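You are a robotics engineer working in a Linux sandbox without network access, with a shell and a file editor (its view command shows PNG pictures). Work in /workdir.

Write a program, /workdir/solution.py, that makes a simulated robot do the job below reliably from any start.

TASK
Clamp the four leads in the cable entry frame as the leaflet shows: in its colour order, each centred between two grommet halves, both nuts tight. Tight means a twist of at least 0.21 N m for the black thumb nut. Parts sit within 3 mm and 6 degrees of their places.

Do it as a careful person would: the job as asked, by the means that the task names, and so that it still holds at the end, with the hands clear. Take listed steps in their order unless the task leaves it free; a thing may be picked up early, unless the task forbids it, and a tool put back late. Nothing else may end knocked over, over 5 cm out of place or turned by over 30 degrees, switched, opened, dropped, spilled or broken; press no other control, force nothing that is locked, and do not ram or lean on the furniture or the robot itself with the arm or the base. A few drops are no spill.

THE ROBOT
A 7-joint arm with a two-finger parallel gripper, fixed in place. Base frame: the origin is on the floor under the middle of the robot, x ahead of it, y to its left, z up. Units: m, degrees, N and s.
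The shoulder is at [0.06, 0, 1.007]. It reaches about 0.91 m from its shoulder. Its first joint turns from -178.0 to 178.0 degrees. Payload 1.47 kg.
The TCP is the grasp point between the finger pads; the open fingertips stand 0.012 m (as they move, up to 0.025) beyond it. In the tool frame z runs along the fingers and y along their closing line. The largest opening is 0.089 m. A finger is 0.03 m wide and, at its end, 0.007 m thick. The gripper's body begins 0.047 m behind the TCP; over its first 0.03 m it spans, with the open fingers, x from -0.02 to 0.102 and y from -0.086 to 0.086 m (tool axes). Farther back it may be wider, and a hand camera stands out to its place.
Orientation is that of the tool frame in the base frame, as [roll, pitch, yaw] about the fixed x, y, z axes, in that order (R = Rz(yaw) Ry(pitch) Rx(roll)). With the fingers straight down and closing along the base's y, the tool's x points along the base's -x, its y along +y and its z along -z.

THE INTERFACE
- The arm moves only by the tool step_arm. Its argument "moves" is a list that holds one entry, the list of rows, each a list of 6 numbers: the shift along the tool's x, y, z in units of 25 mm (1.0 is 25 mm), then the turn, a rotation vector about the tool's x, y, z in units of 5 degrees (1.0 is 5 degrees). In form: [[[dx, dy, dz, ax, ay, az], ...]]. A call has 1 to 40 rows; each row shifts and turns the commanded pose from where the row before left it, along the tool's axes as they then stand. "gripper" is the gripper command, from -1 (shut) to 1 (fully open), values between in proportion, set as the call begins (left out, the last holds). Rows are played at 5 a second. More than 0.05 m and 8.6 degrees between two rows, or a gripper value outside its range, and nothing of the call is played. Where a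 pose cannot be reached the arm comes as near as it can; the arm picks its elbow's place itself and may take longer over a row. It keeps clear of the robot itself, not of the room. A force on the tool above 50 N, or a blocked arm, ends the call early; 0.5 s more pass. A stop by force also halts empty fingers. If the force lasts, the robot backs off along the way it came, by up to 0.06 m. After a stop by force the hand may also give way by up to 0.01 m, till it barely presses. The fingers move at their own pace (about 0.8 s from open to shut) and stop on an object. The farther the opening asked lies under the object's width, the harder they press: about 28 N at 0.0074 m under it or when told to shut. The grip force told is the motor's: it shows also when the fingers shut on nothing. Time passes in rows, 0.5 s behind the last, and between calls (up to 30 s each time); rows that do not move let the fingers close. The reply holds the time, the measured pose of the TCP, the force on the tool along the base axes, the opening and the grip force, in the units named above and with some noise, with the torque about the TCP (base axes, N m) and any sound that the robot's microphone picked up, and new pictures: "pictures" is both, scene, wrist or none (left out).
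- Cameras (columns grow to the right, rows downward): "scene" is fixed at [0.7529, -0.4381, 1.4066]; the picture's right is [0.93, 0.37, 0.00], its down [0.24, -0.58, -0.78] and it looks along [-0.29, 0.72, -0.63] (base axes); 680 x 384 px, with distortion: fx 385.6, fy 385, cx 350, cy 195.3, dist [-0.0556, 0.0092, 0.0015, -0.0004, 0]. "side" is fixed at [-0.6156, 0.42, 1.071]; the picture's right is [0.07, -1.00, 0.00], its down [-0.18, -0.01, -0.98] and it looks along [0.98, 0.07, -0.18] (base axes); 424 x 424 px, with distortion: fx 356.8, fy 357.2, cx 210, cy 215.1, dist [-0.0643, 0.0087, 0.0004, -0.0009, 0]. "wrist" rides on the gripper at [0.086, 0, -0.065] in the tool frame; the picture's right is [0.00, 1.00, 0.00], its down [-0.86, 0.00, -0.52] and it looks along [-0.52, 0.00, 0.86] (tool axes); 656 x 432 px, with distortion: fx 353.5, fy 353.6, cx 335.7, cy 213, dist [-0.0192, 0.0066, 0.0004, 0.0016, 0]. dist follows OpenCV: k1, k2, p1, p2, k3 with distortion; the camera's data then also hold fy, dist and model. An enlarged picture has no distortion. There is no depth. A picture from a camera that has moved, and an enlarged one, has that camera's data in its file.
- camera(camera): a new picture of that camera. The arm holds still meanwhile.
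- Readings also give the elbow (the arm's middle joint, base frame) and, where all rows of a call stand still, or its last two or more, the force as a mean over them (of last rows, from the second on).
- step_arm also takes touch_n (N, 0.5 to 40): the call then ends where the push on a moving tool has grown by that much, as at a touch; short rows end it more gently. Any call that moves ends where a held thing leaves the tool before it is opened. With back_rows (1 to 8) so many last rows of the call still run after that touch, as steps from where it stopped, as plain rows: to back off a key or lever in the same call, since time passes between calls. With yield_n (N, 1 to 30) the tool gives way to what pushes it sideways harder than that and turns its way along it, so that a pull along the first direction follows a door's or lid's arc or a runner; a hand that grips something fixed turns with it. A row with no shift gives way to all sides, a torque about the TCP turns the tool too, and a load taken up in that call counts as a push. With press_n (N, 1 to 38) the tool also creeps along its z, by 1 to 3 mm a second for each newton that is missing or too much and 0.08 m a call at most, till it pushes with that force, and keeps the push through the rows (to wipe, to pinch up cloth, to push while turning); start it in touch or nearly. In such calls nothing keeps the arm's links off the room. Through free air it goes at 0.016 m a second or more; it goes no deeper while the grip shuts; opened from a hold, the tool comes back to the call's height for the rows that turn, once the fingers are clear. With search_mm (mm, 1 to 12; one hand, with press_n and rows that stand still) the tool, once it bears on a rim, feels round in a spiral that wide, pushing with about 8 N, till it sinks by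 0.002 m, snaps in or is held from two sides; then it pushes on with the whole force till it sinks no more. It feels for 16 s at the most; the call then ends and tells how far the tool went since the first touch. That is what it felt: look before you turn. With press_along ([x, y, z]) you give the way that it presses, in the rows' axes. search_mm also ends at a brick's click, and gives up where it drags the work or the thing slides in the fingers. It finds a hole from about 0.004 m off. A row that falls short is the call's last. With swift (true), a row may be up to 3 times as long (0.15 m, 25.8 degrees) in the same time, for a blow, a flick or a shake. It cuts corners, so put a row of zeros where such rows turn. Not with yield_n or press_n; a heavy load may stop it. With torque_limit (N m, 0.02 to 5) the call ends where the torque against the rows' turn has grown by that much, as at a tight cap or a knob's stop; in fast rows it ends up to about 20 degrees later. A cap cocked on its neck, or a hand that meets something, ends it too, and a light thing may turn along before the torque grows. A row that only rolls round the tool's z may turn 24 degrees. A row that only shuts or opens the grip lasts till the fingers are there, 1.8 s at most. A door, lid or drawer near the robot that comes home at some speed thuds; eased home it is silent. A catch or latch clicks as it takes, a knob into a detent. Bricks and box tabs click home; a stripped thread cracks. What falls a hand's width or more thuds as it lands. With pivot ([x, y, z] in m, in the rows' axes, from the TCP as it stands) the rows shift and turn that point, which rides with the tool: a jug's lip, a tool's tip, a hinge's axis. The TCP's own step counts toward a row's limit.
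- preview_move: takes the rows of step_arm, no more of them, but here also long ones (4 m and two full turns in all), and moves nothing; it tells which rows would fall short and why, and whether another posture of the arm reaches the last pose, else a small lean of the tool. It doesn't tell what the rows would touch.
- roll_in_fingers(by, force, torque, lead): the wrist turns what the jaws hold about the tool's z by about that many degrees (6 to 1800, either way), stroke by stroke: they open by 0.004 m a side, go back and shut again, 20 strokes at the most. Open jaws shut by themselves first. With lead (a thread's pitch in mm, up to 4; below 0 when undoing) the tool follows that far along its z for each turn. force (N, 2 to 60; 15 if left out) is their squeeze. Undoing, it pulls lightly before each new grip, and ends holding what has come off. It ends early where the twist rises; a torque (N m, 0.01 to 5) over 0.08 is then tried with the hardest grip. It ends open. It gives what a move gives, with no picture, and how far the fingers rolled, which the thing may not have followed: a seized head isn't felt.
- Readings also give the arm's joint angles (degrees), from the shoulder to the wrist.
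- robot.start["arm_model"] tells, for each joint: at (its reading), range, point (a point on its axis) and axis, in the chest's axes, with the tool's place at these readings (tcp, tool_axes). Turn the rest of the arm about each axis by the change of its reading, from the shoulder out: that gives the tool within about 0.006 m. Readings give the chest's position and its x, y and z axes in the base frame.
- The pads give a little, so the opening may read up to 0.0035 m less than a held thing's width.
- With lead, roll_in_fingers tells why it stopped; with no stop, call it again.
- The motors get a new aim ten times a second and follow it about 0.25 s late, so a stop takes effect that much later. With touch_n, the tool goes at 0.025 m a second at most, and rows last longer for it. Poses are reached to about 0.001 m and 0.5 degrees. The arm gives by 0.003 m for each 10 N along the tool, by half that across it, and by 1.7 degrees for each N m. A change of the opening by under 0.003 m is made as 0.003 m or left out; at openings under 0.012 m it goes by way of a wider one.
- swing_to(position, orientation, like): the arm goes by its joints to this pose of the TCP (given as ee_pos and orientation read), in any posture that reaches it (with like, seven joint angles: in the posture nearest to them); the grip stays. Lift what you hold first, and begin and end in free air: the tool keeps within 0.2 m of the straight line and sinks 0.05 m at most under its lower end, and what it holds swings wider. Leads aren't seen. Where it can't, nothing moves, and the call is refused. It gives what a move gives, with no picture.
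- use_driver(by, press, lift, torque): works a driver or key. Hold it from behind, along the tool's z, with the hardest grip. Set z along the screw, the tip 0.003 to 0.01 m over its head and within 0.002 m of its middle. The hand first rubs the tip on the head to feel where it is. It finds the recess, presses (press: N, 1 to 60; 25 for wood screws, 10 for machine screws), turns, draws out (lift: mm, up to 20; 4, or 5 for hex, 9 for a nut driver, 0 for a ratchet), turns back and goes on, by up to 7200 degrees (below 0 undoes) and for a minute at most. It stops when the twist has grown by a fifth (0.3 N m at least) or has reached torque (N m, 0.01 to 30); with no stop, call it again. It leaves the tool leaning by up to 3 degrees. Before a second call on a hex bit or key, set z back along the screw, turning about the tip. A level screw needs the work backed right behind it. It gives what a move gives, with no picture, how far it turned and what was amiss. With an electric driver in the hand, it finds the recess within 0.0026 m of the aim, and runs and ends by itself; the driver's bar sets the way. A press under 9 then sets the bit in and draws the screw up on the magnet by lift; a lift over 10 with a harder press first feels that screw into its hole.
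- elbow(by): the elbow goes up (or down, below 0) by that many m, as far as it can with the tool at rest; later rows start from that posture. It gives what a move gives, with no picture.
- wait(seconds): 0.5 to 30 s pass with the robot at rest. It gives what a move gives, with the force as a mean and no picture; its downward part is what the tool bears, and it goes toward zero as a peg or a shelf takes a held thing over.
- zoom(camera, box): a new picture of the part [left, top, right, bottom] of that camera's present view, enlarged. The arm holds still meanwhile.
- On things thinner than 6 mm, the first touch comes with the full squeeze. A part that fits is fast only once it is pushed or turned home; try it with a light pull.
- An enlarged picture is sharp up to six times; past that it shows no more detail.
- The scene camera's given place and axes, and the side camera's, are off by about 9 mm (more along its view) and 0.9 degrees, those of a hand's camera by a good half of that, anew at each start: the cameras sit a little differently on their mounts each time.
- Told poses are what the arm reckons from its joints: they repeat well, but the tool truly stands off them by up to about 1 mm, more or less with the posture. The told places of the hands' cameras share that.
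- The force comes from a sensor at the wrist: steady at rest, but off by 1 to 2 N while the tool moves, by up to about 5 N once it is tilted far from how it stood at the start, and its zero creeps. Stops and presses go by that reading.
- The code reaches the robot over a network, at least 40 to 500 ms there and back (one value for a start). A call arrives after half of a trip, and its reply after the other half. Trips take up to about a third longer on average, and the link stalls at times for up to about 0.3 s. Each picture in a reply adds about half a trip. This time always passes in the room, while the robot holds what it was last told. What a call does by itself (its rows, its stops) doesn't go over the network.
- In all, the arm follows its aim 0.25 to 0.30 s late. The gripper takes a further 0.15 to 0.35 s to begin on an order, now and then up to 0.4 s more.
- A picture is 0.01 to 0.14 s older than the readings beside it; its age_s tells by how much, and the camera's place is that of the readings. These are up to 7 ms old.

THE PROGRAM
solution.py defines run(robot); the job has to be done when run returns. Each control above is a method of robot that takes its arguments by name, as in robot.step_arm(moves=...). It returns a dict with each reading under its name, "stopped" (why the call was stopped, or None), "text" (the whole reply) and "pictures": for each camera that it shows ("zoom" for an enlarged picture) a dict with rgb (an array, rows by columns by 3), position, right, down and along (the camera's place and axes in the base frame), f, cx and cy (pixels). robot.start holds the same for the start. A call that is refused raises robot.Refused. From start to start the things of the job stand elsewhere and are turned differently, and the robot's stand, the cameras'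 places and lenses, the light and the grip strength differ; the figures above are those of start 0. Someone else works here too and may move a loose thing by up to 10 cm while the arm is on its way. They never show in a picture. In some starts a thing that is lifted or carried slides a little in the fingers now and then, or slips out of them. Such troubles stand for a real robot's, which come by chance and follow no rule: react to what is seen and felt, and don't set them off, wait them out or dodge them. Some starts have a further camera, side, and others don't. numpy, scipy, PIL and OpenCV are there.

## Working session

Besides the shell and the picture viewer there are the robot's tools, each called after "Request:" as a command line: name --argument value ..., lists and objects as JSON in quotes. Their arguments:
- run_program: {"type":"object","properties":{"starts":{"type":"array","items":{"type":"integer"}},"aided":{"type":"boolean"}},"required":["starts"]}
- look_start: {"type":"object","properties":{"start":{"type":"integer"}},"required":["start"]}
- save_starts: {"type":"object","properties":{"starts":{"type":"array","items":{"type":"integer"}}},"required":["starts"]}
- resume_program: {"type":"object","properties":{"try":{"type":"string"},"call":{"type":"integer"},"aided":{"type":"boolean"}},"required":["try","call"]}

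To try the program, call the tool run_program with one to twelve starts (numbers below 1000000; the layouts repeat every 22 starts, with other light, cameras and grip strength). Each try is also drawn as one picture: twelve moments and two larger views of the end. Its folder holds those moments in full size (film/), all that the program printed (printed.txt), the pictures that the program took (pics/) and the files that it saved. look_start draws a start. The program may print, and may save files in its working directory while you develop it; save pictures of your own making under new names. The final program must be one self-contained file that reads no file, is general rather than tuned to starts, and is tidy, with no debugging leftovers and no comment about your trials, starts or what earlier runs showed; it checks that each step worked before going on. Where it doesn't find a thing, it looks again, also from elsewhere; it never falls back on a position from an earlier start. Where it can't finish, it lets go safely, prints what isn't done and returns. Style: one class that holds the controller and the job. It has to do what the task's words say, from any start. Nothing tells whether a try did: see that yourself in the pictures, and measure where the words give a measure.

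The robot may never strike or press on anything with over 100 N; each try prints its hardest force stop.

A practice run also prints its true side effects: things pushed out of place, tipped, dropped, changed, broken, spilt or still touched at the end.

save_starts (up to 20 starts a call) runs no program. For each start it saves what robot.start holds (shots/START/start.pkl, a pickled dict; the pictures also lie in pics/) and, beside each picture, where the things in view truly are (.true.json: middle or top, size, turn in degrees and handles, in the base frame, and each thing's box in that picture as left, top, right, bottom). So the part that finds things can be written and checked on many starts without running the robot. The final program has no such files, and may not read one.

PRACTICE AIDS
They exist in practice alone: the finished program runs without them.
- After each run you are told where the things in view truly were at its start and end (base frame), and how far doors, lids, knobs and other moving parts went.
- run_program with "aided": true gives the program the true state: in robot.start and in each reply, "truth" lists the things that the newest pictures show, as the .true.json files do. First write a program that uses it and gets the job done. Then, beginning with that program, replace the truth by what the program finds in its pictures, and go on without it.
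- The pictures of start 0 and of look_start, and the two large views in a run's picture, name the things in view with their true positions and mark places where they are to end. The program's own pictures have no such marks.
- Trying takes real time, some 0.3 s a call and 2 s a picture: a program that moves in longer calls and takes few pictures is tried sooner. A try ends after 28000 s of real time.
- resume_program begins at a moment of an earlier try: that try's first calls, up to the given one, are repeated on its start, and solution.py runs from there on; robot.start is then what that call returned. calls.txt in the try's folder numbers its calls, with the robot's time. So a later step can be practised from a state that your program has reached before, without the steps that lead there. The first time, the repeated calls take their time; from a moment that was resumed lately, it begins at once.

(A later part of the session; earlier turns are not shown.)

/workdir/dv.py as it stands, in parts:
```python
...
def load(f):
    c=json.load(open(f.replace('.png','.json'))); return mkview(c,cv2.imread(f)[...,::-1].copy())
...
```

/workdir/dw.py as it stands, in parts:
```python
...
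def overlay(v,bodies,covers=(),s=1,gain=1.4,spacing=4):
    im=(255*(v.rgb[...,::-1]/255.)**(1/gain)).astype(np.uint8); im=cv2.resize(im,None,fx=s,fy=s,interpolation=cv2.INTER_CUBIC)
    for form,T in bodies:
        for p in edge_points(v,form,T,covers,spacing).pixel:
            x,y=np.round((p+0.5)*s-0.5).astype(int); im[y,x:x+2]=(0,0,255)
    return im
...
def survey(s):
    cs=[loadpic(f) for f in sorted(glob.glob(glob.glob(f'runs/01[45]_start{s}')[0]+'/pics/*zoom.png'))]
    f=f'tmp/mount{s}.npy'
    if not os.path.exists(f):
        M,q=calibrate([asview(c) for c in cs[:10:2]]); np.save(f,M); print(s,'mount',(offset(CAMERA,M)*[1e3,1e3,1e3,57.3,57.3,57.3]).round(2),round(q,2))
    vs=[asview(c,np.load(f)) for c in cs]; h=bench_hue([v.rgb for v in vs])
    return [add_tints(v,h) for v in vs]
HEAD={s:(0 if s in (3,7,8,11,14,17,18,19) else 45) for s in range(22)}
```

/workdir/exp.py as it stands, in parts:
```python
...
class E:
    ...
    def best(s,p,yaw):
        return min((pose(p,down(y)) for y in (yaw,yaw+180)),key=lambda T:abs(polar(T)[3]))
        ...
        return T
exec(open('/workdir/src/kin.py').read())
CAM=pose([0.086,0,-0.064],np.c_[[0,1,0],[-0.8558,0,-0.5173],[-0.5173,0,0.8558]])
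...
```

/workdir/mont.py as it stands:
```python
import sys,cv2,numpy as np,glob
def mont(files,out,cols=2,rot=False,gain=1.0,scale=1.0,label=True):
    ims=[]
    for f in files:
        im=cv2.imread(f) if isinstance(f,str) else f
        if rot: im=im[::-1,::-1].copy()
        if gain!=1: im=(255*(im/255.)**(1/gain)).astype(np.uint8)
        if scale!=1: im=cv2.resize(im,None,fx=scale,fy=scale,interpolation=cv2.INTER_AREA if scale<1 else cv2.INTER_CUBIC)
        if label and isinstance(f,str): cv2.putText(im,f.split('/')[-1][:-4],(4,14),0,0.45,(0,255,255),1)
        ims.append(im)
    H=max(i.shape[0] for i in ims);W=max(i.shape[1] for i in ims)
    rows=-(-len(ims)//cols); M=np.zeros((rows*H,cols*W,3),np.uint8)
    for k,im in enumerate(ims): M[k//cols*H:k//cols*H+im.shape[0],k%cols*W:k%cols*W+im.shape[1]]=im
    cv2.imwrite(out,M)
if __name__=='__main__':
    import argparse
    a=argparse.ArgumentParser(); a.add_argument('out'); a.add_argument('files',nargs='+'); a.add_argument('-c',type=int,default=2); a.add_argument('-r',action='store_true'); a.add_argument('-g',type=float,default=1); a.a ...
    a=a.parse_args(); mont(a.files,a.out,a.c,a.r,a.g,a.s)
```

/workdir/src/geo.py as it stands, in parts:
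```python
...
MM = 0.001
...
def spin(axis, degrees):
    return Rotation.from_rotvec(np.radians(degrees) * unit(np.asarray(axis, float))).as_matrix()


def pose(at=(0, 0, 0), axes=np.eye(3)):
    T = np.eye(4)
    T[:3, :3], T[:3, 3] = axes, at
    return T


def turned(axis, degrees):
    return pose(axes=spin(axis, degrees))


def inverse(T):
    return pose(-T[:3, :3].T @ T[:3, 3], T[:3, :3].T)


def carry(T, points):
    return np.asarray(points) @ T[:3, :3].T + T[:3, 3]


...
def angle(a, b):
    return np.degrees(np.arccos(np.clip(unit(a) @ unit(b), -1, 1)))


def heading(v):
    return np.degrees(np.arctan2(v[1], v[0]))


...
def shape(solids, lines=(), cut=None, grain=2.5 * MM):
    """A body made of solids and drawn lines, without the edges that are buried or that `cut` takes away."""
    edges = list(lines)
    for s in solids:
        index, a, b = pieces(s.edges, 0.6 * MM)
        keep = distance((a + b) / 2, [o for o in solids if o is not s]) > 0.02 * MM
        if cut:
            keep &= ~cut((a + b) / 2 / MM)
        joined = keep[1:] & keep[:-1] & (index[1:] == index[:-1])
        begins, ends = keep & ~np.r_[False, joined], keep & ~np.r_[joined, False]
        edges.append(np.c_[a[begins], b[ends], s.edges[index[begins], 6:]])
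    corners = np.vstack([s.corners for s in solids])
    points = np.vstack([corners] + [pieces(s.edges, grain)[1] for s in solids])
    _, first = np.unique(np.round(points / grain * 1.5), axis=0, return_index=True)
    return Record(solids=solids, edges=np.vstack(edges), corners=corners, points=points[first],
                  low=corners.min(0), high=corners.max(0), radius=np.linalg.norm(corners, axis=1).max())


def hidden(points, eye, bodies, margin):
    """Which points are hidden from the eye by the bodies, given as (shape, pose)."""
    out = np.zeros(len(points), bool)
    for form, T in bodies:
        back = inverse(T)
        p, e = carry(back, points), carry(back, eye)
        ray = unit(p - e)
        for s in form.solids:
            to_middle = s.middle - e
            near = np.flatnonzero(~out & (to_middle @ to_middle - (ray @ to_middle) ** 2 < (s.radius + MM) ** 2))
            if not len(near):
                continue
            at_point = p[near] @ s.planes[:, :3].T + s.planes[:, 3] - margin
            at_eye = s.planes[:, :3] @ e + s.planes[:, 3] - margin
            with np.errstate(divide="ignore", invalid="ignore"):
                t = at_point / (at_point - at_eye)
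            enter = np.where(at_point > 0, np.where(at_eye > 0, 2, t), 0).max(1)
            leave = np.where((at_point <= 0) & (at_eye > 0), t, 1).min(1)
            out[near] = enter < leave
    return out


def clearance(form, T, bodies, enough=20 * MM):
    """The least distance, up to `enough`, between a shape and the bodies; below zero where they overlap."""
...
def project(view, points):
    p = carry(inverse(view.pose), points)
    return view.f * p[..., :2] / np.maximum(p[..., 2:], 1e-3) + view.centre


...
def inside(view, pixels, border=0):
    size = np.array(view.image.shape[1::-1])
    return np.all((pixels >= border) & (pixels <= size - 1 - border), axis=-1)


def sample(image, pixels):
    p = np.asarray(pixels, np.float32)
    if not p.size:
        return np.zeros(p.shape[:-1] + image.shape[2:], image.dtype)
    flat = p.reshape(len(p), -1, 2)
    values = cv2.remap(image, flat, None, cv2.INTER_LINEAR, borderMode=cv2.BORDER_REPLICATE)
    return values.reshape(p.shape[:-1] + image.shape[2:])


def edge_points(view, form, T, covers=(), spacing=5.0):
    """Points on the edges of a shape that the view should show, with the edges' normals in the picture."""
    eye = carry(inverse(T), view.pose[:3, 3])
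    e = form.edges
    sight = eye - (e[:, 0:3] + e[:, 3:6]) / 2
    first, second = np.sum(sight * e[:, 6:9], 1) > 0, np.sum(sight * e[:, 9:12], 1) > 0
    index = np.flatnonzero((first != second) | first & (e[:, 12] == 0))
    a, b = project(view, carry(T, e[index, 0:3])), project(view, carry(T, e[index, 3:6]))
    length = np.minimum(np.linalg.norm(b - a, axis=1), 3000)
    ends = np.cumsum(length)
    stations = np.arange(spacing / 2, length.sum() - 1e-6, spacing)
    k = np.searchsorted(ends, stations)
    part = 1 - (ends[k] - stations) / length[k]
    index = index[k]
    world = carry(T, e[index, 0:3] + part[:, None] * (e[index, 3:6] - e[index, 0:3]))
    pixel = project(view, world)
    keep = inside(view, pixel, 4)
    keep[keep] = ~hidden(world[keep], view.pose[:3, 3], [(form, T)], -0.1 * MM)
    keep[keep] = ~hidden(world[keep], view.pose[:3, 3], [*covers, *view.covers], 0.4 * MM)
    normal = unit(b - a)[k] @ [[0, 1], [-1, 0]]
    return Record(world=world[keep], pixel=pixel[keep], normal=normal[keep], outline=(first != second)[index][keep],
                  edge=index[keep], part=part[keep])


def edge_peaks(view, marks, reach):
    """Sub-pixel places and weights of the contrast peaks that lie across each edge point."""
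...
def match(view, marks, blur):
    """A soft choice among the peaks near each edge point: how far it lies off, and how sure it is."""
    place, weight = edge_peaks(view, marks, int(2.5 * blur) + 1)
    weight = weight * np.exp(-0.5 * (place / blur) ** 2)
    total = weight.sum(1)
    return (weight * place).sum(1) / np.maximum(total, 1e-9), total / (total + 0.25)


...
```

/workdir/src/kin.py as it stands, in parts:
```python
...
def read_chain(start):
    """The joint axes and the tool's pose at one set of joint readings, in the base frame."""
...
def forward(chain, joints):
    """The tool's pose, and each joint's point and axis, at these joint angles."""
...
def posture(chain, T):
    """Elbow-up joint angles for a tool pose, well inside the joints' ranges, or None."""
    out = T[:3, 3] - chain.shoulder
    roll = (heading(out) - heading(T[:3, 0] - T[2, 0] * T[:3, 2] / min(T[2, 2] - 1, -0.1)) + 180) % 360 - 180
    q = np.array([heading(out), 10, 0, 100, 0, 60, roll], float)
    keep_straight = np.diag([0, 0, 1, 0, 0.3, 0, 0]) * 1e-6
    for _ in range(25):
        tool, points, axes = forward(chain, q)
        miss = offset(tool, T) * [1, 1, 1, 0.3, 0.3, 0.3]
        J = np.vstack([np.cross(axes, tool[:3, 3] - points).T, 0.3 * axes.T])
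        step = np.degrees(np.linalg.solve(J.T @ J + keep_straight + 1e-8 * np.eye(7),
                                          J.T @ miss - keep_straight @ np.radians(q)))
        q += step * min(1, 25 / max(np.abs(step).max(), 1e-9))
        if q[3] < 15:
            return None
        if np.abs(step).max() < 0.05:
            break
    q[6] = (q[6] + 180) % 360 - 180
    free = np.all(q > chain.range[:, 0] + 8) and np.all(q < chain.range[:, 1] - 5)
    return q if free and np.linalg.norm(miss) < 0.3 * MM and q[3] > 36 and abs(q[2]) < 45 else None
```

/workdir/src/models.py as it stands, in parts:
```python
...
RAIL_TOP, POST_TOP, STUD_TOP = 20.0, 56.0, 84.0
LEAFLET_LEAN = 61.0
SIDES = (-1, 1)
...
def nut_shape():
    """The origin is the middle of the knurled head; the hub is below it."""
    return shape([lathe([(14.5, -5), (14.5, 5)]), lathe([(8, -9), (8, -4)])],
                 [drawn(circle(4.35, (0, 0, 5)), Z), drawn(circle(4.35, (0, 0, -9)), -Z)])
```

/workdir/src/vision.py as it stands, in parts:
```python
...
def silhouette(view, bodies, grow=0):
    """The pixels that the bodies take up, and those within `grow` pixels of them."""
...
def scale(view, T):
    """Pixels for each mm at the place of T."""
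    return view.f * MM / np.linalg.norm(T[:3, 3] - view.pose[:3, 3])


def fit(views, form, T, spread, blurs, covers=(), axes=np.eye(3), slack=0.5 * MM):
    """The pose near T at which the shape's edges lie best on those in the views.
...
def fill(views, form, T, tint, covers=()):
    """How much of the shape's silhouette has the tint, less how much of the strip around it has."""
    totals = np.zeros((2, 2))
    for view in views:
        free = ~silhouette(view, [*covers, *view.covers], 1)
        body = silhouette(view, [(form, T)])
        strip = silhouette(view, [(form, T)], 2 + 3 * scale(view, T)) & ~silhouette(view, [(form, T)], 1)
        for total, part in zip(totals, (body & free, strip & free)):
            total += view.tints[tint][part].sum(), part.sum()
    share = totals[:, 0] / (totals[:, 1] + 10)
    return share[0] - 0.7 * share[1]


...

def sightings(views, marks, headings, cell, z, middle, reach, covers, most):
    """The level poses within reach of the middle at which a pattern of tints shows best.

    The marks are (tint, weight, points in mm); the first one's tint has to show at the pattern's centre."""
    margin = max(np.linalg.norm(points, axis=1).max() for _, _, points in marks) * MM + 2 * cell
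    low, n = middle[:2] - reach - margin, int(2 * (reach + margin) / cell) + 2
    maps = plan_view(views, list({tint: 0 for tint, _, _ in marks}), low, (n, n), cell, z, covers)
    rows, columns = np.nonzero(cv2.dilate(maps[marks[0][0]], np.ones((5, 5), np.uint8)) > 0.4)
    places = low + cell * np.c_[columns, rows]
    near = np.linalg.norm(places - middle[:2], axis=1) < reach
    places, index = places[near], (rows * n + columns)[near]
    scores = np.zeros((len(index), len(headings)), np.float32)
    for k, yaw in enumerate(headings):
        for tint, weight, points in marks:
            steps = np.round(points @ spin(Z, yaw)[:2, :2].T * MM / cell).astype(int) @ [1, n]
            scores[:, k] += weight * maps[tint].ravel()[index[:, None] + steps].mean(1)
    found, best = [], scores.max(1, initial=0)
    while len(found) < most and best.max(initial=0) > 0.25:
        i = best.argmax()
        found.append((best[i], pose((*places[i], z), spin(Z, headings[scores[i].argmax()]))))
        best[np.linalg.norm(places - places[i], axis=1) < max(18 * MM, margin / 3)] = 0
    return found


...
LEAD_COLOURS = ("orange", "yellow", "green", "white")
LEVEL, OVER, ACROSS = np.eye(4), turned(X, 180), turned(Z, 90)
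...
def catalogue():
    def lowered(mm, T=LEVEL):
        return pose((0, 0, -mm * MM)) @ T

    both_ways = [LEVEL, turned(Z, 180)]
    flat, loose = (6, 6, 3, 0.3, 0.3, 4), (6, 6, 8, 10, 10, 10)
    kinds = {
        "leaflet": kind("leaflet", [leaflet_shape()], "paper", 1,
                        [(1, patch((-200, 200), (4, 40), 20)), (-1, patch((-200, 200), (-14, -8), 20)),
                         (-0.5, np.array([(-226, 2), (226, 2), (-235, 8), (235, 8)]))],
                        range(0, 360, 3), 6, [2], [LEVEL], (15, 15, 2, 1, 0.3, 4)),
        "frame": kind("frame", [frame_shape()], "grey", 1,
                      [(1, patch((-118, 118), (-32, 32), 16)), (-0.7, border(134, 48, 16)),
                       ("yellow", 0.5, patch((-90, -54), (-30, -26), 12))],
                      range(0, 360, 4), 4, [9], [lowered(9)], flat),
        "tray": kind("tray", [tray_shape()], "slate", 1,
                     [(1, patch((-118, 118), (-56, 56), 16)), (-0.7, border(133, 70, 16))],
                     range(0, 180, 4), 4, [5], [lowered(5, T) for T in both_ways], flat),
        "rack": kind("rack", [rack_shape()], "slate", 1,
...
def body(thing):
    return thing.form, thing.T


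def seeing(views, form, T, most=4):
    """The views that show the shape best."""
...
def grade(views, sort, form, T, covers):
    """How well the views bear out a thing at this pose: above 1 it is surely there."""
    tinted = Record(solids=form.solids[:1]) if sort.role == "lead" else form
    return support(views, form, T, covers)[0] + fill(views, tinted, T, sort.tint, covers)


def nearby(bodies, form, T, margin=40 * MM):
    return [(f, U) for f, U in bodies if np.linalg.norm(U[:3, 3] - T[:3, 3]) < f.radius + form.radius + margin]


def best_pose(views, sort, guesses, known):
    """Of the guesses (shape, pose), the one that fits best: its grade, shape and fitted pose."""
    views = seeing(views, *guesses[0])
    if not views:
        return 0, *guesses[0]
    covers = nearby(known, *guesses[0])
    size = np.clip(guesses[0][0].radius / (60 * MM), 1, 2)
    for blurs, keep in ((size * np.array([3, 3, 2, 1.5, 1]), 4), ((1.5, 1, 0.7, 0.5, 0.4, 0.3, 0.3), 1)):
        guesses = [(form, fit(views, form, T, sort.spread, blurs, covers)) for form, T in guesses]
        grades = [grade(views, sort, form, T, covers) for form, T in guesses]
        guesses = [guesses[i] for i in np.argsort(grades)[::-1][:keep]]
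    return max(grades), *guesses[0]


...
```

```bash
cd /workdir && python3 - <<'EOF'
s=open('/workdir/src/geo.py').read()
s=s.replace('''    place, weight = edge_peaks(view, marks, int(2.5 * blur) + 1)
''','''    if not len(marks.pixel):
        return np.zeros(0), np.zeros(0)
    place, weight = edge_peaks(view, marks, int(2.5 * blur) + 1)
''')
s=s.replace('''    if not p.size:
        return np.zeros(p.shape[:-1] + image.shape[2:], image.dtype)
''','')
open('/workdir/src/geo.py','w').write(s)
EOF
(python3 t_find.py 3 4 5 6 7 8 9 10 11 > tmp/o1 2>&1 &) ; python3 t_find.py 12 13 14 15 16 17 18 19 20 21 > tmp/o2 2>&1; sleep 5; cat tmp/o1 tmp/o2 | grep -v mount | sed 's/1\.//g' | cut -c1-230; grep -h mount tmp/o1 tmp/o2 | grep -E '^(4|15) '
```

```text
3 11s la38 (!le0.99 !le01)|fa52|ta37 (~tr0.87 ~tr0.88)|rc14 (~ra0.66 ~ra0.88)|oa63 ge58 wi58 yl50 (!gr0.42 !wh0.50)|br17 (!ba02 ~ba07)|bu59 bu56 ba52 bu52 nt52 bu51 ba50 ba50 ba48 ws48 nt45 ws42 (!bl0.75 ~nu0.77) up [2, 2]
4 10s la52 (!le0.73 !le24)|fa52|ta52 (~tr0.97 ~tr03)|rc0.97 (~ra0.67 ~ra0.71)|oa59 ge57 wi56 yl53 (!gr0.68 !wh0.81)|br62 (~ba27 ~ba28)|bu56 bu54 bu53 bu51 ba51 nt51 ba49 ba49 ba45 ws41 ws41 nt40 (!bl0.86 !nu04) up [2, 0]
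5 11s la48 (!le0.91 !le0.95)|fa54|ta04 (~tr0.77 ~tr0.99)|rc02 (~ra0.67 ~ra0.73)|wi58 yl58 oa58 ge56 (!wh0.54)|br67 (~ba31 ~ba42)|bu59 bu57 bu56 bu55 nt46 ba45 ba44 ba39 ba38 ws35 nt33 ws26 (!nu0.79 !bl0.93) up [2, 2]
6 12s la35 (!le0.84 !le0.85)|fa45|ta30 (~tr0.90 ~tr0.92)|rc10 (~ra0.72 ~ra0.79)|ge51 oa48 wi47 yl45 (!wh0.54 !gr0.54)|br41 (~ba10 ~ba11)|bu51 bu47 bu46 ba42 nt42 bu38 ba37 ws37 ba34 nt33 ba31 ws31 (!nu0.89 !bl0.94) up [0, 1]
7 11s la51 (!le0.99 !le02)|fa56|ta49 (~tr0.95 ~tr0.99)|rc00 (~ra0.62 ~ra0.65)|ge64 oa62 wi61 yl60 (!gr0.47 !wh0.70)|br55 (~ba17 !ba27)|bu59 nt56 bu56 bu55 nt55 bu54 ws51 ba51 ba50 ba47 ws46 ba37 (!bl0.72 ~nu0.81) up [2, 2]
8 12s la12 (!le0.97 !le0.98)|fa54|ta34 (~tr0.84 ~tr0.95)|rc15 (~ra0.76 ~ra0.89)|oa63 wi61 ge60 yl41 (!wh0.48 !gr0.64)|br60 (!ba24 !ba26)|bu57 bu55 bu54 nt53 bu50 nt50 ba49 ba49 ba47 ws46 ws43 ba39 (!bl0.75 ~bl0.84) up [2, 2]
9 14s la53 (!le0.85 !le10)|fa54|ta52 (~tr0.99 ~tr01)|rc19 (~ra0.72 ~ra0.85)|oa62 ge61 wi59 yl51 (!wh0.74 !gr0.81)|br56 (~ba23 ~ba24)|ba54 ba53 bu53 nt52 ba52 bu51 bu51 bu51 nt51 ba47 ws46 ws43 (!bl0.95 !nu01) up [2, 2]
10 14s la48 (!le0.95 !le18)|fa52|ta23 (!tr0.61 ~tr0.85)|rc28 (~ra0.83 ~ra0.88)|ge58 oa58 wi57 yl36 (!wh0.67 !gr0.82)|br58 (~ba15 !ba27)|bu56 bu55 bu54 bu53 ba48 ba46 ba46 ba46 nt44 nt44 ws37 ws29 (!bl0.88 !nu0.92) up [2, 1]
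11 12s la43 (!le0.94 !le0.96)|fa50|ta21 (~tr0.77 ~tr0.84)|rc00 (~ra0.64 ~ra0.72)|oa57 ge52 yl52 wi47 (!wh0.39)|br48 (!ba06 !ba08)|bu52 bu52 bu48 bu48 ba45 ba45 ba44 nt44 ba44 ws42 nt40 ws35 (!bl0.72 ~nu0.84) up [0, 2]
12 11s la08 (!le0.82 !le0.87)|fa51|ta41 (~tr0.87 ~tr0.89)|rc15 (~ra0.76 ~ra0.84)|ge61 yl60 oa60 wi55 (!wh0.70)|br56 (!ba13 !ba16)|bu55 bu55 nt52 ba51 bu50 bu49 ba49 ba47 ws47 ba44 ws44 nt42 (!nu0.80 !bl0.89) up [2, 2]
13 10s la47 (!le0.93 !le15)|fa45|ta42 (~tr0.91 ~tr0.92)|rc07 (~ra0.65 ~ra0.74)|oa56 ge51 wi48 yl37 (!wh0.69 !wh0.72)|br53 (~ba16 ~ba20)|bu49 bu49 nt47 bu46 bu46 ba45 nt43 ba43 ba42 ba41 ws40 ws38 (!bl0.96 !nu0.98) up [2, 1]
14 12s la42 (!le0.89 !le03)|fa52|ta39 (~tr0.86 ~tr0.89)|rc14 (~ra0.75 ~ra0.83)|ge61 oa60 yl58 wi55 (!wh0.52 !gr0.84)|br57 (!ba17 !ba24)|bu54 bu52 bu51 bu49 ba48 nt48 ba47 ba46 nt44 ws43 ba42 ws34 (~nu0.94 !bl0.99) up [2, 0]
15 12s la37 (!le0.96 !le0.96)|fa47|ta38 (~tr0.93 ~tr0.96)|rc14 (~ra0.66 ~ra0.78)|oa54 yl51 wi50 ge44 (~gr0.83 ~gr04)|br49 (~ba08 ~ba12)|bu59 bu54 bu52 bu52 ba49 ba47 ba37 ba36 ws36 nt33 nt32 ws31 (~nu0.93 !bl0.95) up [2, 0]
16 11s la48 (!le0.94 !le09)|fa56|ta54 (~tr0.95 ~tr0.97)|rc35 (~ra0.85 ~ra0.90)|ge63 oa63 wi58 yl51 (!wh0.67)|br62 (!ba23 !ba25)|bu58 bu55 bu54 nt54 bu54 nt54 ba53 ba53 ba52 ws48 ws48 ba46 (!nu0.84 !bl02) up [2, 2]
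17 12s la45 (!le0.37 !le0.42)|fa52|ta52 (~tr0.98 ~tr0.99)|rc16 (~ra0.76 ~ra0.84)|wi61 oa61 yl61 ge60 (!wh0.55 !gr0.60)|br55 (!ba24 !ba24)|bu57 bu56 bu56 ba50 ba50 ba50 bu49 nt49 nt46 ws45 ws41 ba39 (~nu0.95 !bl06) up [2, 2]
18 12s la44 (!le0.38 !le0.87)|fa49|ta52 (~tr0.98 ~tr05)|rc29 (~ra0.93 ~ra02)|ge56 wi54 oa54 yl35 (!wh0.55 !gr0.91)|br55 (~ba20 ~ba22)|bu54 bu51 bu51 ba50 nt49 bu48 ba46 ba43 ba38 ws37 ws34 nt01 (!bl0.86 !bl01) up [2, 1]
19 13s la43 (!le0.87 !le0.90)|fa52|ta47 (~tr0.94 ~tr0.97)|rc16 (~ra0.73 ~ra0.87)|oa58 yl55 wi55 ge55 (!wh0.63 ~gr0.88)|br56 (~ba04 ~ba07)|bu56 bu55 bu55 nt53 nt52 bu51 ba49 ba47 ba47 ws45 ba44 ws43 (~bl0.84 ~nu0.88) up [1, 2]
20 13s la46 (!le0.90 !le01)|fa55|ta38 (~tr0.87 ~tr0.92)|rc09 (~ra0.70 ~ra0.81)|yl62 oa61 wi59 ge58 (!wh0.61 ~gr0.85)|br58 (!ba13 !ba17)|bu55 bu54 bu54 bu53 nt53 nt52 ba50 ws49 ba48 ba47 ba46 ws45 (!nu0.88 !bl04) up [2, 2]
21 12s la44 (!le0.73 !le04)|fa52|ta29 (~tr0.83 ~tr0.92)|rc09 (~ra0.64 ~ra0.83)|ge55 oa53 yl51 wi49 (!gr0.56 !wh0.58)|br60 (~ba22 !ba26)|bu55 bu53 bu50 nt49 bu49 ba45 ba45 ba44 nt43 ba43 ws41 ws39 (!nu0.97 !bl0.97) up [1, 1]
4 mount [ 2.31 -1.01 -5.85  0.12  0.08 -0.05] 0.66
15 mount [-6.55 -0.66 -1.35 -0.48  0.28  0.1 ] 0.67
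```

```bash
cd /workdir && cat >> dw.py <<'EOF'
def things_of(s):
    return [Record(name=n,role=catalogue()[n].role,form=catalogue()[n].forms[i],T=T) for n,i,T in pickle.load(open(f'/workdir/tmp/things{s}.pk','rb'))]
def crop(v,t,half=None,s=4,gain=1.8,draw=True):
    c=project(v,t.T[:3,3]).round().astype(int); h=half or int(t.form.radius/MM*scale(v,t.T)*1.25+6)
    im=np.pad(overlay(v,[body(t)] if draw else [],s=s,gain=gain,spacing=2),((h*s,h*s),(h*s,h*s),(0,0)))
    c=np.clip(c,0,[655,431]); return im[c[1]*s:(c[1]+2*h)*s,c[0]*s:(c[0]+2*h)*s].copy()
EOF
python3 - <<'EOF'
from dw import *
out=[]
for s,n in ((5,'tray'),(8,'leaflet'),(12,'leaflet'),(18,'nut')):
    vs=survey(s); t=[t for t in things_of(s) if t.name==n][-1]; print(s,t.T[:3,3],heading(t.T[:3,0]))
    out.append(overlay(seeing(vs,*body(t))[0],[body(t)]))
mont(out,'tmp/a.png',2)
EOF
```

```text
5 [0.6248 0.2083 0.7526] -45.48925321841433
8 [ 0.6565 -0.1294  0.7447] -91.9226387178427
12 [0.4787 0.5384 0.7399] -41.177927092671936
18 [0.183  0.2038 0.7516] 0.1268909430477198
```

View /workdir/tmp/a.png

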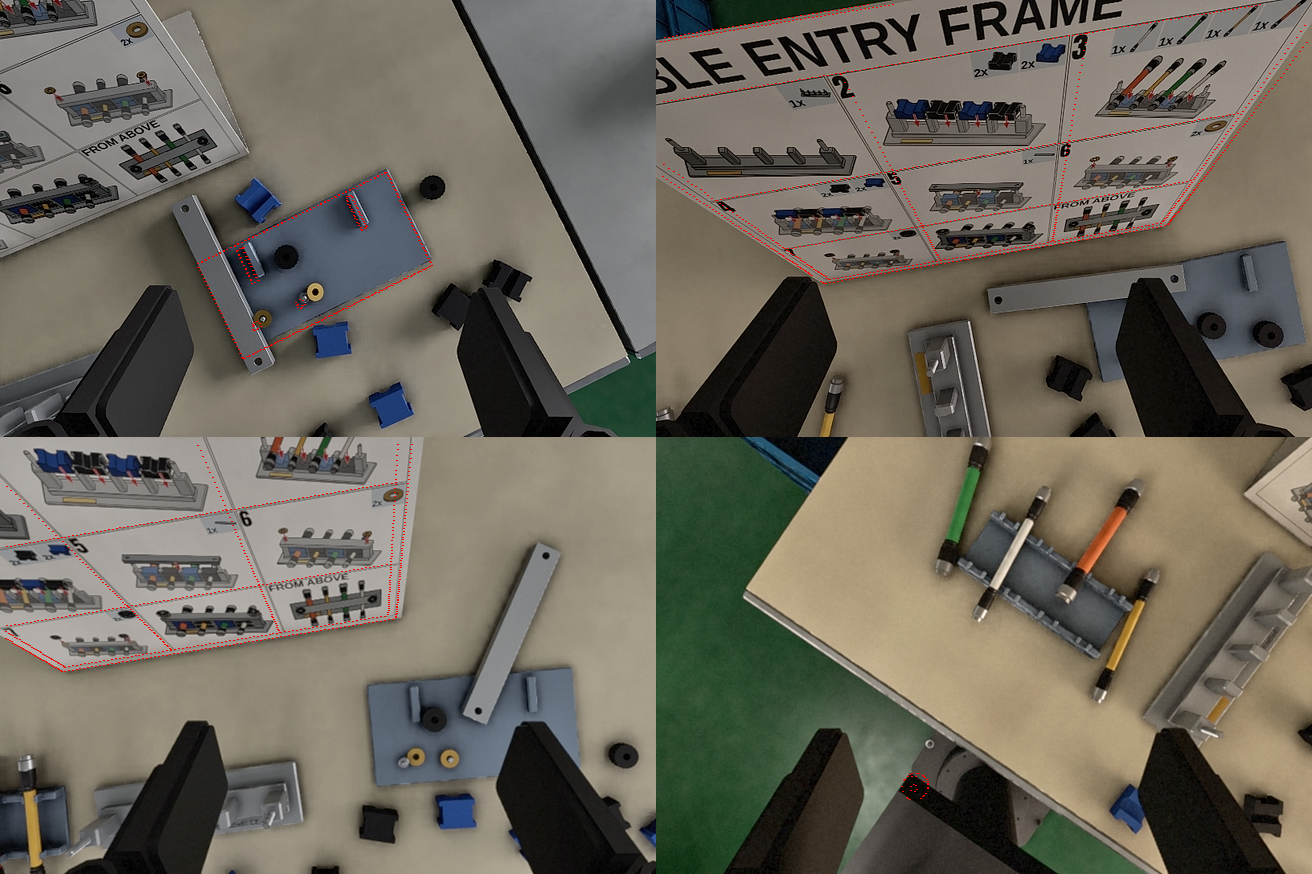

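```bash
cd /workdir && cat > t_up.py <<'EOF'
from dw import *
def ripple(v,T):
    if T[2,2]<0: T=T@OVER
    x,y=np.meshgrid(np.arange(-13,13.1,1),np.arange(-12,12.1,2),indexing='ij'); P=carry(T,np.stack([x,y,0*x+9],-1)*MM)
    px=project(v,P)
    if not inside(v,px).all() or hidden(P.reshape(-1,3),v.pose[:3,3],v.covers,0).any(): return np.nan
    p=np.median(sample(v.image,px).mean(2),1); k=np.arange(len(p)); return np.std(p-np.polyval(np.polyfit(k,p,1),k))
L=[]
for s in range(22):
    vs=survey(s); th=things_of(s); r={}
    for t in th:
        if t.role=='half': r.setdefault(t.name,[]).append(np.nanmean([ripple(v,t.T) for v in seeing(vs,*body(t))]))
        if t.role=='leaflet':
            T=fit(seeing(vs,*body(t)),t.form,t.T,(5,5,5,3,.3,3),(1.5,1,1,1,.7,.5,.5,.5)); L.append((T[2,3],np.degrees(np.arcsin(T[2,1])),grade(seeing(vs,*body(t)),catalogue()['leaflet'],t.form,T,[])))
    print(s,np.sort(r['blue half']).round(1),np.sort(r['black half']).round(1),np.round(L[-1],3))
EOF
python3 t_up.py 2>&1 | grep -v -i warn
```

```text
0 [ 0.5  0.5 22.7 24.1] [ 0.6  0.7  9.9 12.7] [0.741 1.312 1.5  ]
1 [ 0.3  0.3 15.5 19.2] [0.4 0.4 7.8 8.4] [0.742 0.696 1.459]
2 [ 0.2  0.3 20.3 23.5] [ 0.3  0.3  7.1 10.3] [0.743 0.225 1.449]
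3 [ 0.3  0.4 13.4 19.6] [ 0.5  0.6  9.5 10.3] [ 0.745 -0.572  1.388]
4 [ 0.5  0.5 14.1 17. ] [0.9 1.  7.3 9.1] [ 0.745 -0.42   1.522]
5 [ 0.2  0.3 17.9 25.9] [ 0.3  0.4 11.1 14. ] [ 0.742 -0.105  1.476]
6 [ 0.3  0.3 27.5 29. ] [ 0.4  0.4 15.6 16.9] [ 0.744 -0.362  1.346]
7 [ 0.2  0.3 16.9 17.8] [0.4 0.5 7.  8.7] [ 0.745 -0.395  1.51 ]
8 [ 0.3  0.4 15.9 18.1] [0.4 0.5 5.3 5.4] [ 0.745 -0.72   1.16 ]
9 [ 0.4  0.4 19.5 20.9] [ 0.7  0.7 10.8 12.4] [ 0.742 -0.57   1.555]
10 [ 0.4  0.4 16.3 21.1] [0.7 0.7 7.7 8.2] [ 0.745 -0.374  1.476]
11 [ 0.2  0.3 18.6 19.7] [ 0.2  0.3  9.2 11. ] [ 0.742 -0.712  1.432]
12 [ 0.2  0.2 17.4 18.8] [0.4 0.4 7.8 9.7] [ 0.739 -1.385  1.083]
13 [ 0.3  0.4 16.9 20.4] [ 0.4  0.4 11.3 11.9] [ 0.744 -0.736  1.474]
14 [ 0.2  0.2 18.6 23.7] [ 0.3  0.3  9.8 13.4] [ 0.746 -0.666  1.416]
15 [ 0.5  0.7 20.1 24.9] [ 0.9  1.  10.8 10.8] [0.743 0.321 1.373]
16 [ 0.3  0.3 18.2 18.9] [ 0.4  0.5  7.1 10. ] [ 0.743 -0.958  1.496]
17 [ 0.3  0.5 16.3 21.5] [ 0.5  0.6 10.8 12.2] [ 0.744 -0.651  1.45 ]
18 [ 0.5  0.5 15.5 20. ] [ 0.7  0.7  8.9 10.2] [ 0.745 -0.421  1.435]
19 [ 0.2  0.3 20.7 22. ] [ 0.3  0.5 10.7 15.6] [ 0.745 -0.427  1.434]
20 [ 0.4  0.6 17.4 18.8] [0.6 0.7 7.6 8.9] [ 0.745 -0.457  1.454]
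21 [ 0.3  0.4 18.5 22.5] [0.5 0.5 8.5 9.6] [ 0.745 -0.227  1.435]
```

```bash
cd /workdir && python3 - <<'EOF'
s=open('src/geo.py').read()
s=s.replace('''    return Record(solids=solids, edges=np.vstack(edges), corners=corners, points=points[first],
''','''    return Record(solids=solids, edges=np.vstack(edges), corners=corners, points=points[first], riders=[],
''')
s=s.replace('''[*covers, *view.covers], 0.4 * MM)''','''[*covers, *view.covers, *riders(form, T)], 0.4 * MM)''')
s=s.replace('''def hidden(points''','''def riders(form, T):
    """The bodies that sit on a shape and move with it."""
    return [(other, T @ U) for other, U in form.riders]


def hidden(points''')
s=s.replace('''    return Record(world=world[keep], pixel=pixel[keep], normal=normal[keep], outline=(first != second)[index][keep],
                  edge=index[keep], part=part[keep])''','''    return Record(world=world[keep], pixel=pixel[keep], normal=normal[keep])''')
open('src/geo.py','w').write(s)
s=open('src/models.py').read()
s=s.replace('LEAFLET_LEAN = 61.0','LEAFLET_LEAN = 60.5')
open('src/models.py','w').write(s)
s=open('src/vision.py').read()
s=s.replace("free = ~silhouette(view, [*covers, *view.covers], 1)\n        body = silhouette(view, [(form, T)])","free = ~silhouette(view, [*covers, *view.covers, *riders(form, T)], 1)\n        within = silhouette(view, [(form, T)])").replace("(body & free, strip & free)","(within & free, strip & free)")
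s=s.replace("flat, loose = (6, 6, 3, 0.3, 0.3, 4), (6, 6, 8, 10, 10, 10)","flat, loose = (6, 6, 0.3, 0.05, 0.05, 4), (6, 6, 8, 10, 10, 10)")
s=s.replace("range(0, 360, 3), 6, [2], [LEVEL], (15, 15, 2, 1, 0.3, 4)),","range(0, 360, 3), 6, [3], [pose((x * MM, y * MM, 0)) for x in (-12, 0, 12) for y in (-8, 0, 8)],\n                        (15, 15, 0.3, 0.2, 0.05, 4)),")
s=s.replace("tinted = Record(solids=form.solids[:1]) if","tinted = Record(solids=form.solids[:1], riders=[]) if")
a=s.index('def best_pose')
s=s[:a]+'''def shows_groove(views, T):
    """Whether the upper face of a grommet half is shaded by its groove rather than plain."""
    x, y = np.meshgrid(np.arange(-13, 14), np.arange(-12, 13, 2), indexing="ij")
    points = carry(T, np.dstack([x, y, np.full(x.shape, 9 * np.sign(T[2, 2]))]) * MM)
    ripples = []
    for view in views:
        pixels = project(view, points)
        if inside(view, pixels).all() and not hidden(points.reshape(-1, 3), view.pose[:3, 3], view.covers, 0).any():
            shade = np.median(sample(view.image, pixels).mean(2), axis=1)
            ripples.append(np.std(shade - np.polyval(np.polyfit(x[:, 0], shade, 1), x[:, 0])))
    return np.median(ripples) > 2.5 if ripples else T[2, 2] > 0


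def upright(role, T):
    """The same pose of a symmetric thing, described with its z as far up as its symmetry allows."""
    if role == "lead":
        return T @ turned(Y, np.degrees(np.arctan2(T[2, 0], T[2, 2])))
    if role in ("bar", "washer") and T[2, 2] < 0:
        T = T @ OVER
    if role in ("washer", "nut"):
        return T @ turned(Z, heading(T[2, :2]))
    return T


def best_fit(views, name, guesses, covers):
    """The thing that fits the views best, from guesses (shape, pose)."""
    sort = catalogue()[name]
    views, covers = seeing(views, *guesses[0]), nearby(covers, *guesses[0])
    grades = [0]
    size = np.clip(guesses[0][0].radius / (60 * MM), 1, 2)
    for blurs, keep in ((size * np.array([3, 3, 2, 1.5, 1]), 4), ((1.5, 1, 0.7, 0.5, 0.4, 0.3, 0.3, 0.2), 1)):
        if views:
            guesses = [(form, fit(views, form, T, sort.spread, blurs, covers)) for form, T in guesses]
            grades = [grade(views, sort, form, T, covers) for form, T in guesses]
            guesses = [guesses[i] for i in np.argsort(grades)[::-1][:keep]]
    form, T = guesses[0]
    if sort.role == "half" and abs(T[2, 2]) > 0.8 and shows_groove(views, T) != (T[2, 2] > 0):
        T = fit(views, form, T @ OVER, sort.spread, (0.5, 0.3, 0.2), covers)
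    return Record(name=name, role=sort.role, form=form, T=upright(sort.role, T), grade=max(grades), seat=None)


def covering(things, name):
    """The bodies that may hide a thing of this name; the tray and the rack only lie under others."""
    return [body(t) for t in things if t.role not in ("tray", "rack") or name in ("tray", "rack")]


def sure(thing):
    return thing.grade > (0.9 if thing.role in ("tray", "rack") else 1.15)


def search(views, things, bench, middle, reach):
    """The things, and with them the missing ones that the views show within reach of the middle."""
    things = list(things)
    for group in (["leaflet"], ["frame"], [colour + " lead" for colour in LEAD_COLOURS], ["bar"], ["tray"], ["rack"],
                  ["blue half", "black half", "nut", "washer"]):
        found = []
        for name in group:
            sort, covers, wanted = catalogue()[name], covering(things, name), missing(things, name)
            if wanted:
                seen = sorted((s for z in sort.levels
                               for s in sightings(views, sort, bench + z, middle, reach, covers, wanted + 3)),
                              key=lambda s: -s[0])[:wanted + 3]
                found += [best_fit(views, name, [(form, T @ rest) for form in sort.forms for rest in sort.rests], covers)
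                          for strength, T in seen if strength > 0.6 * seen[0][0]]
        for thing in sorted(filter(sure, found), key=lambda t: -t.grade):
            if missing(things, thing.name) and not any(same_place(thing, other) for other in things):
                things.append(thing)
    return things


def missing(things, name):
    return catalogue()[name].count - sum(t.name == name for t in things)


def same_place(thing, other):
    """Whether two sightings cannot both be true."""
    if "tray" in (thing.role, other.role) or "rack" in (thing.role, other.role):
        return False
    return np.linalg.norm(thing.T[:3, 3] - other.T[:3, 3]) < 8 * MM or clearance(*body(thing), [body(other)]) < -4 * MM
'''
s=s.replace('''def sightings(views, marks, headings, cell, z, middle, reach, covers, most):
    """The level poses within reach of the middle at which a pattern of tints shows best.

    The marks are (tint, weight, points in mm); the first one's tint has to show at the pattern's centre."""
''','''def sightings(views, sort, z, middle, reach, covers, most):
    """The poses on the level z, within reach of the middle, at which the marks of a kind show best."""
    marks, headings, cell = sort.marks, sort.headings, sort.cell
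''')
open('src/vision.py','w').write(s)
EOF
cat > t_find.py <<'EOF'
from dw import *
for s in [int(a) for a in sys.argv[1:]] or range(22):
    vs=survey(s); t0=time.time(); mid=np.array([0.06,0,0])+spin(Z,HEAD[s])@[0.5,0,0]
    things=search(vs,[],0.74,mid,0.68)
    def d(t): return '%s r%.0f z%.0f t%.0f'%(t.name[:2],100*np.linalg.norm(t.T[:2,3]-[.06,0]),(t.T[2,3]-.74)*1e3,angle(t.T[:3,2],Z))
    print(s,'%.0fs'%(time.time()-t0),'missing',[n for n in catalogue() if missing(things,n)],'weak',[(t.name,round(float(t.grade),2)) for t in things if t.grade<(1 if t.role=='rack' else 1.27)],'up',[int(sum(t.T[2,2]>0 for t in things if t.name==n)) for n in('blue half','black half')],'|'.join(d(t) for t in things if t.role in('bar','nut','washer')),'thick',''.join(sorted(t.name[0] for t in things if t.role=='lead' and t.form.high[0]>.009)),flush=True)
    pickle.dump([(t.name,0 if t.form is catalogue()[t.name].forms[0] else 1,t.T) for t in things],open(f'tmp/things{s}.pk','wb'))
EOF
(python3 t_find.py 0 1 2 3 4 5 6 7 8 9 10 > tmp/o1 2>&1 &) ; python3 t_find.py 11 12 13 14 15 16 17 18 19 20 21 > tmp/o2 2>&1; sleep 8; cat tmp/o1 tmp/o2; python3 -c "
import pickle;print(pickle.load(open('shots/6/start.pkl','rb'))['arm_model']['range'])"
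```

```text
0 16s missing [] weak [] up [2, 2] ba r74 z25 t17|nu r71 z12 t2|nu r76 z6 t2|wa r67 z14 t2|wa r65 z14 t2 thick go
1 17s missing [] weak [] up [2, 2] ba r72 z16 t5|nu r70 z12 t4|nu r69 z12 t2|wa r58 z15 t2|wa r62 z6 t4 thick go
2 16s missing [] weak [] up [2, 2] ba r75 z15 t12|nu r65 z13 t2|wa r61 z5 t5|nu r73 z12 t7|wa r59 z10 t24 thick go
3 15s missing [] weak [('bar', 1.18)] up [2, 2] ba r63 z10 t2|nu r59 z13 t3|wa r55 z6 t1|nu r69 z6 t2|wa r55 z15 t6 thick go
4 15s missing [] weak [] up [2, 2] ba r76 z6 t1|nu r73 z13 t3|wa r69 z6 t6|wa r70 z14 t5|nu r79 z13 t1 thick go
5 16s missing [] weak [('washer', 1.27)] up [2, 2] ba r59 z12 t5|nu r61 z13 t2|wa r54 z15 t3|nu r71 z7 t2|wa r57 z11 t33 thick go
6 16s missing [] weak [] up [2, 2] ba r60 z13 t5|nu r59 z12 t3|wa r56 z5 t7|nu r62 z13 t2|wa r53 z11 t3 thick go
7 14s missing [] weak [] up [2, 2] ba r68 z5 t0|nu r59 z13 t3|nu r63 z13 t3|wa r58 z14 t2|wa r56 z6 t5 thick go
8 16s missing [] weak [] up [2, 2] ba r58 z15 t5|nu r61 z12 t3|nu r59 z13 t2|wa r55 z6 t6|wa r52 z15 t5 thick go
9 15s missing [] weak [] up [2, 2] ba r71 z5 t0|nu r82 z7 t6|nu r68 z13 t2|wa r66 z6 t3|wa r60 z15 t4 thick go
10 16s missing [] weak [] up [2, 2] ba r69 z20 t3|nu r66 z13 t4|nu r82 z7 t7|wa r63 z15 t3|wa r61 z10 t32 thick go
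11 14s missing [] weak [] up [2, 2] ba r57 z20 t7|nu r54 z12 t7|wa r52 z15 t2|nu r57 z12 t3|wa r50 z11 t31 thick go
12 15s missing [] weak [] up [2, 2] ba r71 z10 t2|nu r63 z5 t3|wa r54 z7 t2|wa r55 z15 t3|nu r59 z13 t6 thick go
13 18s missing [] weak [] up [2, 2] ba r64 z6 t4|nu r78 z4 t16|nu r64 z13 t2|wa r67 z7 t4|wa r58 z16 t4 thick go
14 17s missing [] weak [] up [2, 2] ba r69 z15 t7|nu r67 z4 t10|nu r58 z12 t4|wa r55 z7 t6|wa r52 z15 t4 thick go
15 15s missing [] weak [] up [2, 2] ba r76 z16 t7|wa r62 z6 t12|nu r66 z11 t1|nu r70 z10 t3|wa r60 z9 t26 thick go
16 15s missing [] weak [] up [2, 2] ba r79 z5 t5|nu r80 z7 t3|nu r63 z13 t2|wa r56 z14 t3|wa r60 z6 t5 thick go
17 16s missing [] weak [] up [2, 2] ba r58 z5 t1|nu r65 z13 t3|nu r63 z14 t3|wa r60 z6 t6|wa r58 z16 t3 thick go
18 15s missing ['nut'] weak [] up [2, 2] ba r61 z8 t14|nu r66 z13 t0|wa r63 z5 t5|wa r55 z15 t3 thick go
19 16s missing [] weak [] up [2, 2] ba r34 z6 t2|nu r53 z13 t6|nu r56 z13 t3|wa r49 z10 t29|wa r50 z15 t6 thick go
20 16s missing [] weak [] up [2, 2] ba r74 z13 t7|nu r63 z13 t3|nu r74 z6 t9|wa r62 z6 t6|wa r59 z15 t4 thick go
21 15s missing [] weak [] up [2, 2] ba r63 z18 t6|nu r60 z13 t4|nu r65 z12 t2|wa r58 z15 t3|wa r57 z6 t7 thick go
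[[-175.0, 175.0], [-116.0, 118.0], [-175.0, 175.0], [-3.0, 181.0], [-175.0, 175.0], [-95.0, 178.0], [-175.0, 175.0]]
```

```bash
cd /workdir && sed -i 's/lathe(\[(8, -9), (8, -4)\])/lathe([(8, -8), (8, -4)])/; s/circle(4.35, (0, 0, -9))/circle(4.35, (0, 0, -8))/' src/models.py && python3 - <<'EOF'
s=open('/workdir/src/kin.py').read()
s=s.replace('''    out = T[:3, 3] - chain.shoulder
''','''    out = T[:3, 3] - chain.shoulder
    if np.linalg.norm(carry(T, chain.wrist) - chain.shoulder) > chain.span:
        return None
''')
open('/workdir/src/kin.py','w').write(s)
EOF
python3 - <<'EOF'
from dw import *
st=pickle.load(open('shots/6/start.pkl','rb')); ch=read_chain(st)
T,P,A=forward(ch,np.array([0,10,0,100,0,60,0.])); print(P,A,T,carry(inverse(T),P))
for q4 in (20,30,36,45): T,P,A=forward(ch,np.array([0,10,0,q4,0,60,0.])); print(q4,np.linalg.norm(P-ch.shoulder,axis=1))
EOF
```

```text
[[0.0599 0.0001 1.0069]
 [0.0599 0.0001 1.0069]
 [0.1108 0.0002 1.2955]
 [0.1625 0.0001 1.2864]
 [0.5108 0.0003 1.2421]
 [0.5108 0.0003 1.2421]
 [0.6025 0.0002 1.1597]] [[ 0.      0.      1.    ]
 [-0.0003  1.      0.    ]
 [ 0.1736  0.      0.9848]
 [-0.0003  1.      0.    ]
 [ 0.9397  0.0003 -0.3419]
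 [-0.0002  1.      0.    ]
 [ 0.1738  0.     -0.9848]] [[ 0.9848  0.0002  0.1738  0.6286]
 [ 0.0002 -1.      0.      0.0002]
 [ 0.1738 -0.     -0.9848  1.0122]
 [ 0.      0.      0.      1.    ]] [[-0.561  -0.     -0.0936]
 [-0.561  -0.     -0.0936]
 [-0.4607 -0.0001 -0.369 ]
 [-0.4114 -0.     -0.351 ]
 [-0.0761 -0.0001 -0.2469]
 [-0.0761 -0.0001 -0.2469]
 [-0.     -0.     -0.1498]]
20 [0.     0.     0.293  0.2977 0.6486 0.6486 0.7547]
30 [0.     0.     0.293  0.2977 0.6476 0.6476 0.7487]
36 [0.     0.     0.293  0.2977 0.6446 0.6446 0.7425]
45 [0.     0.     0.293  0.2977 0.6369 0.6369 0.7296]
```

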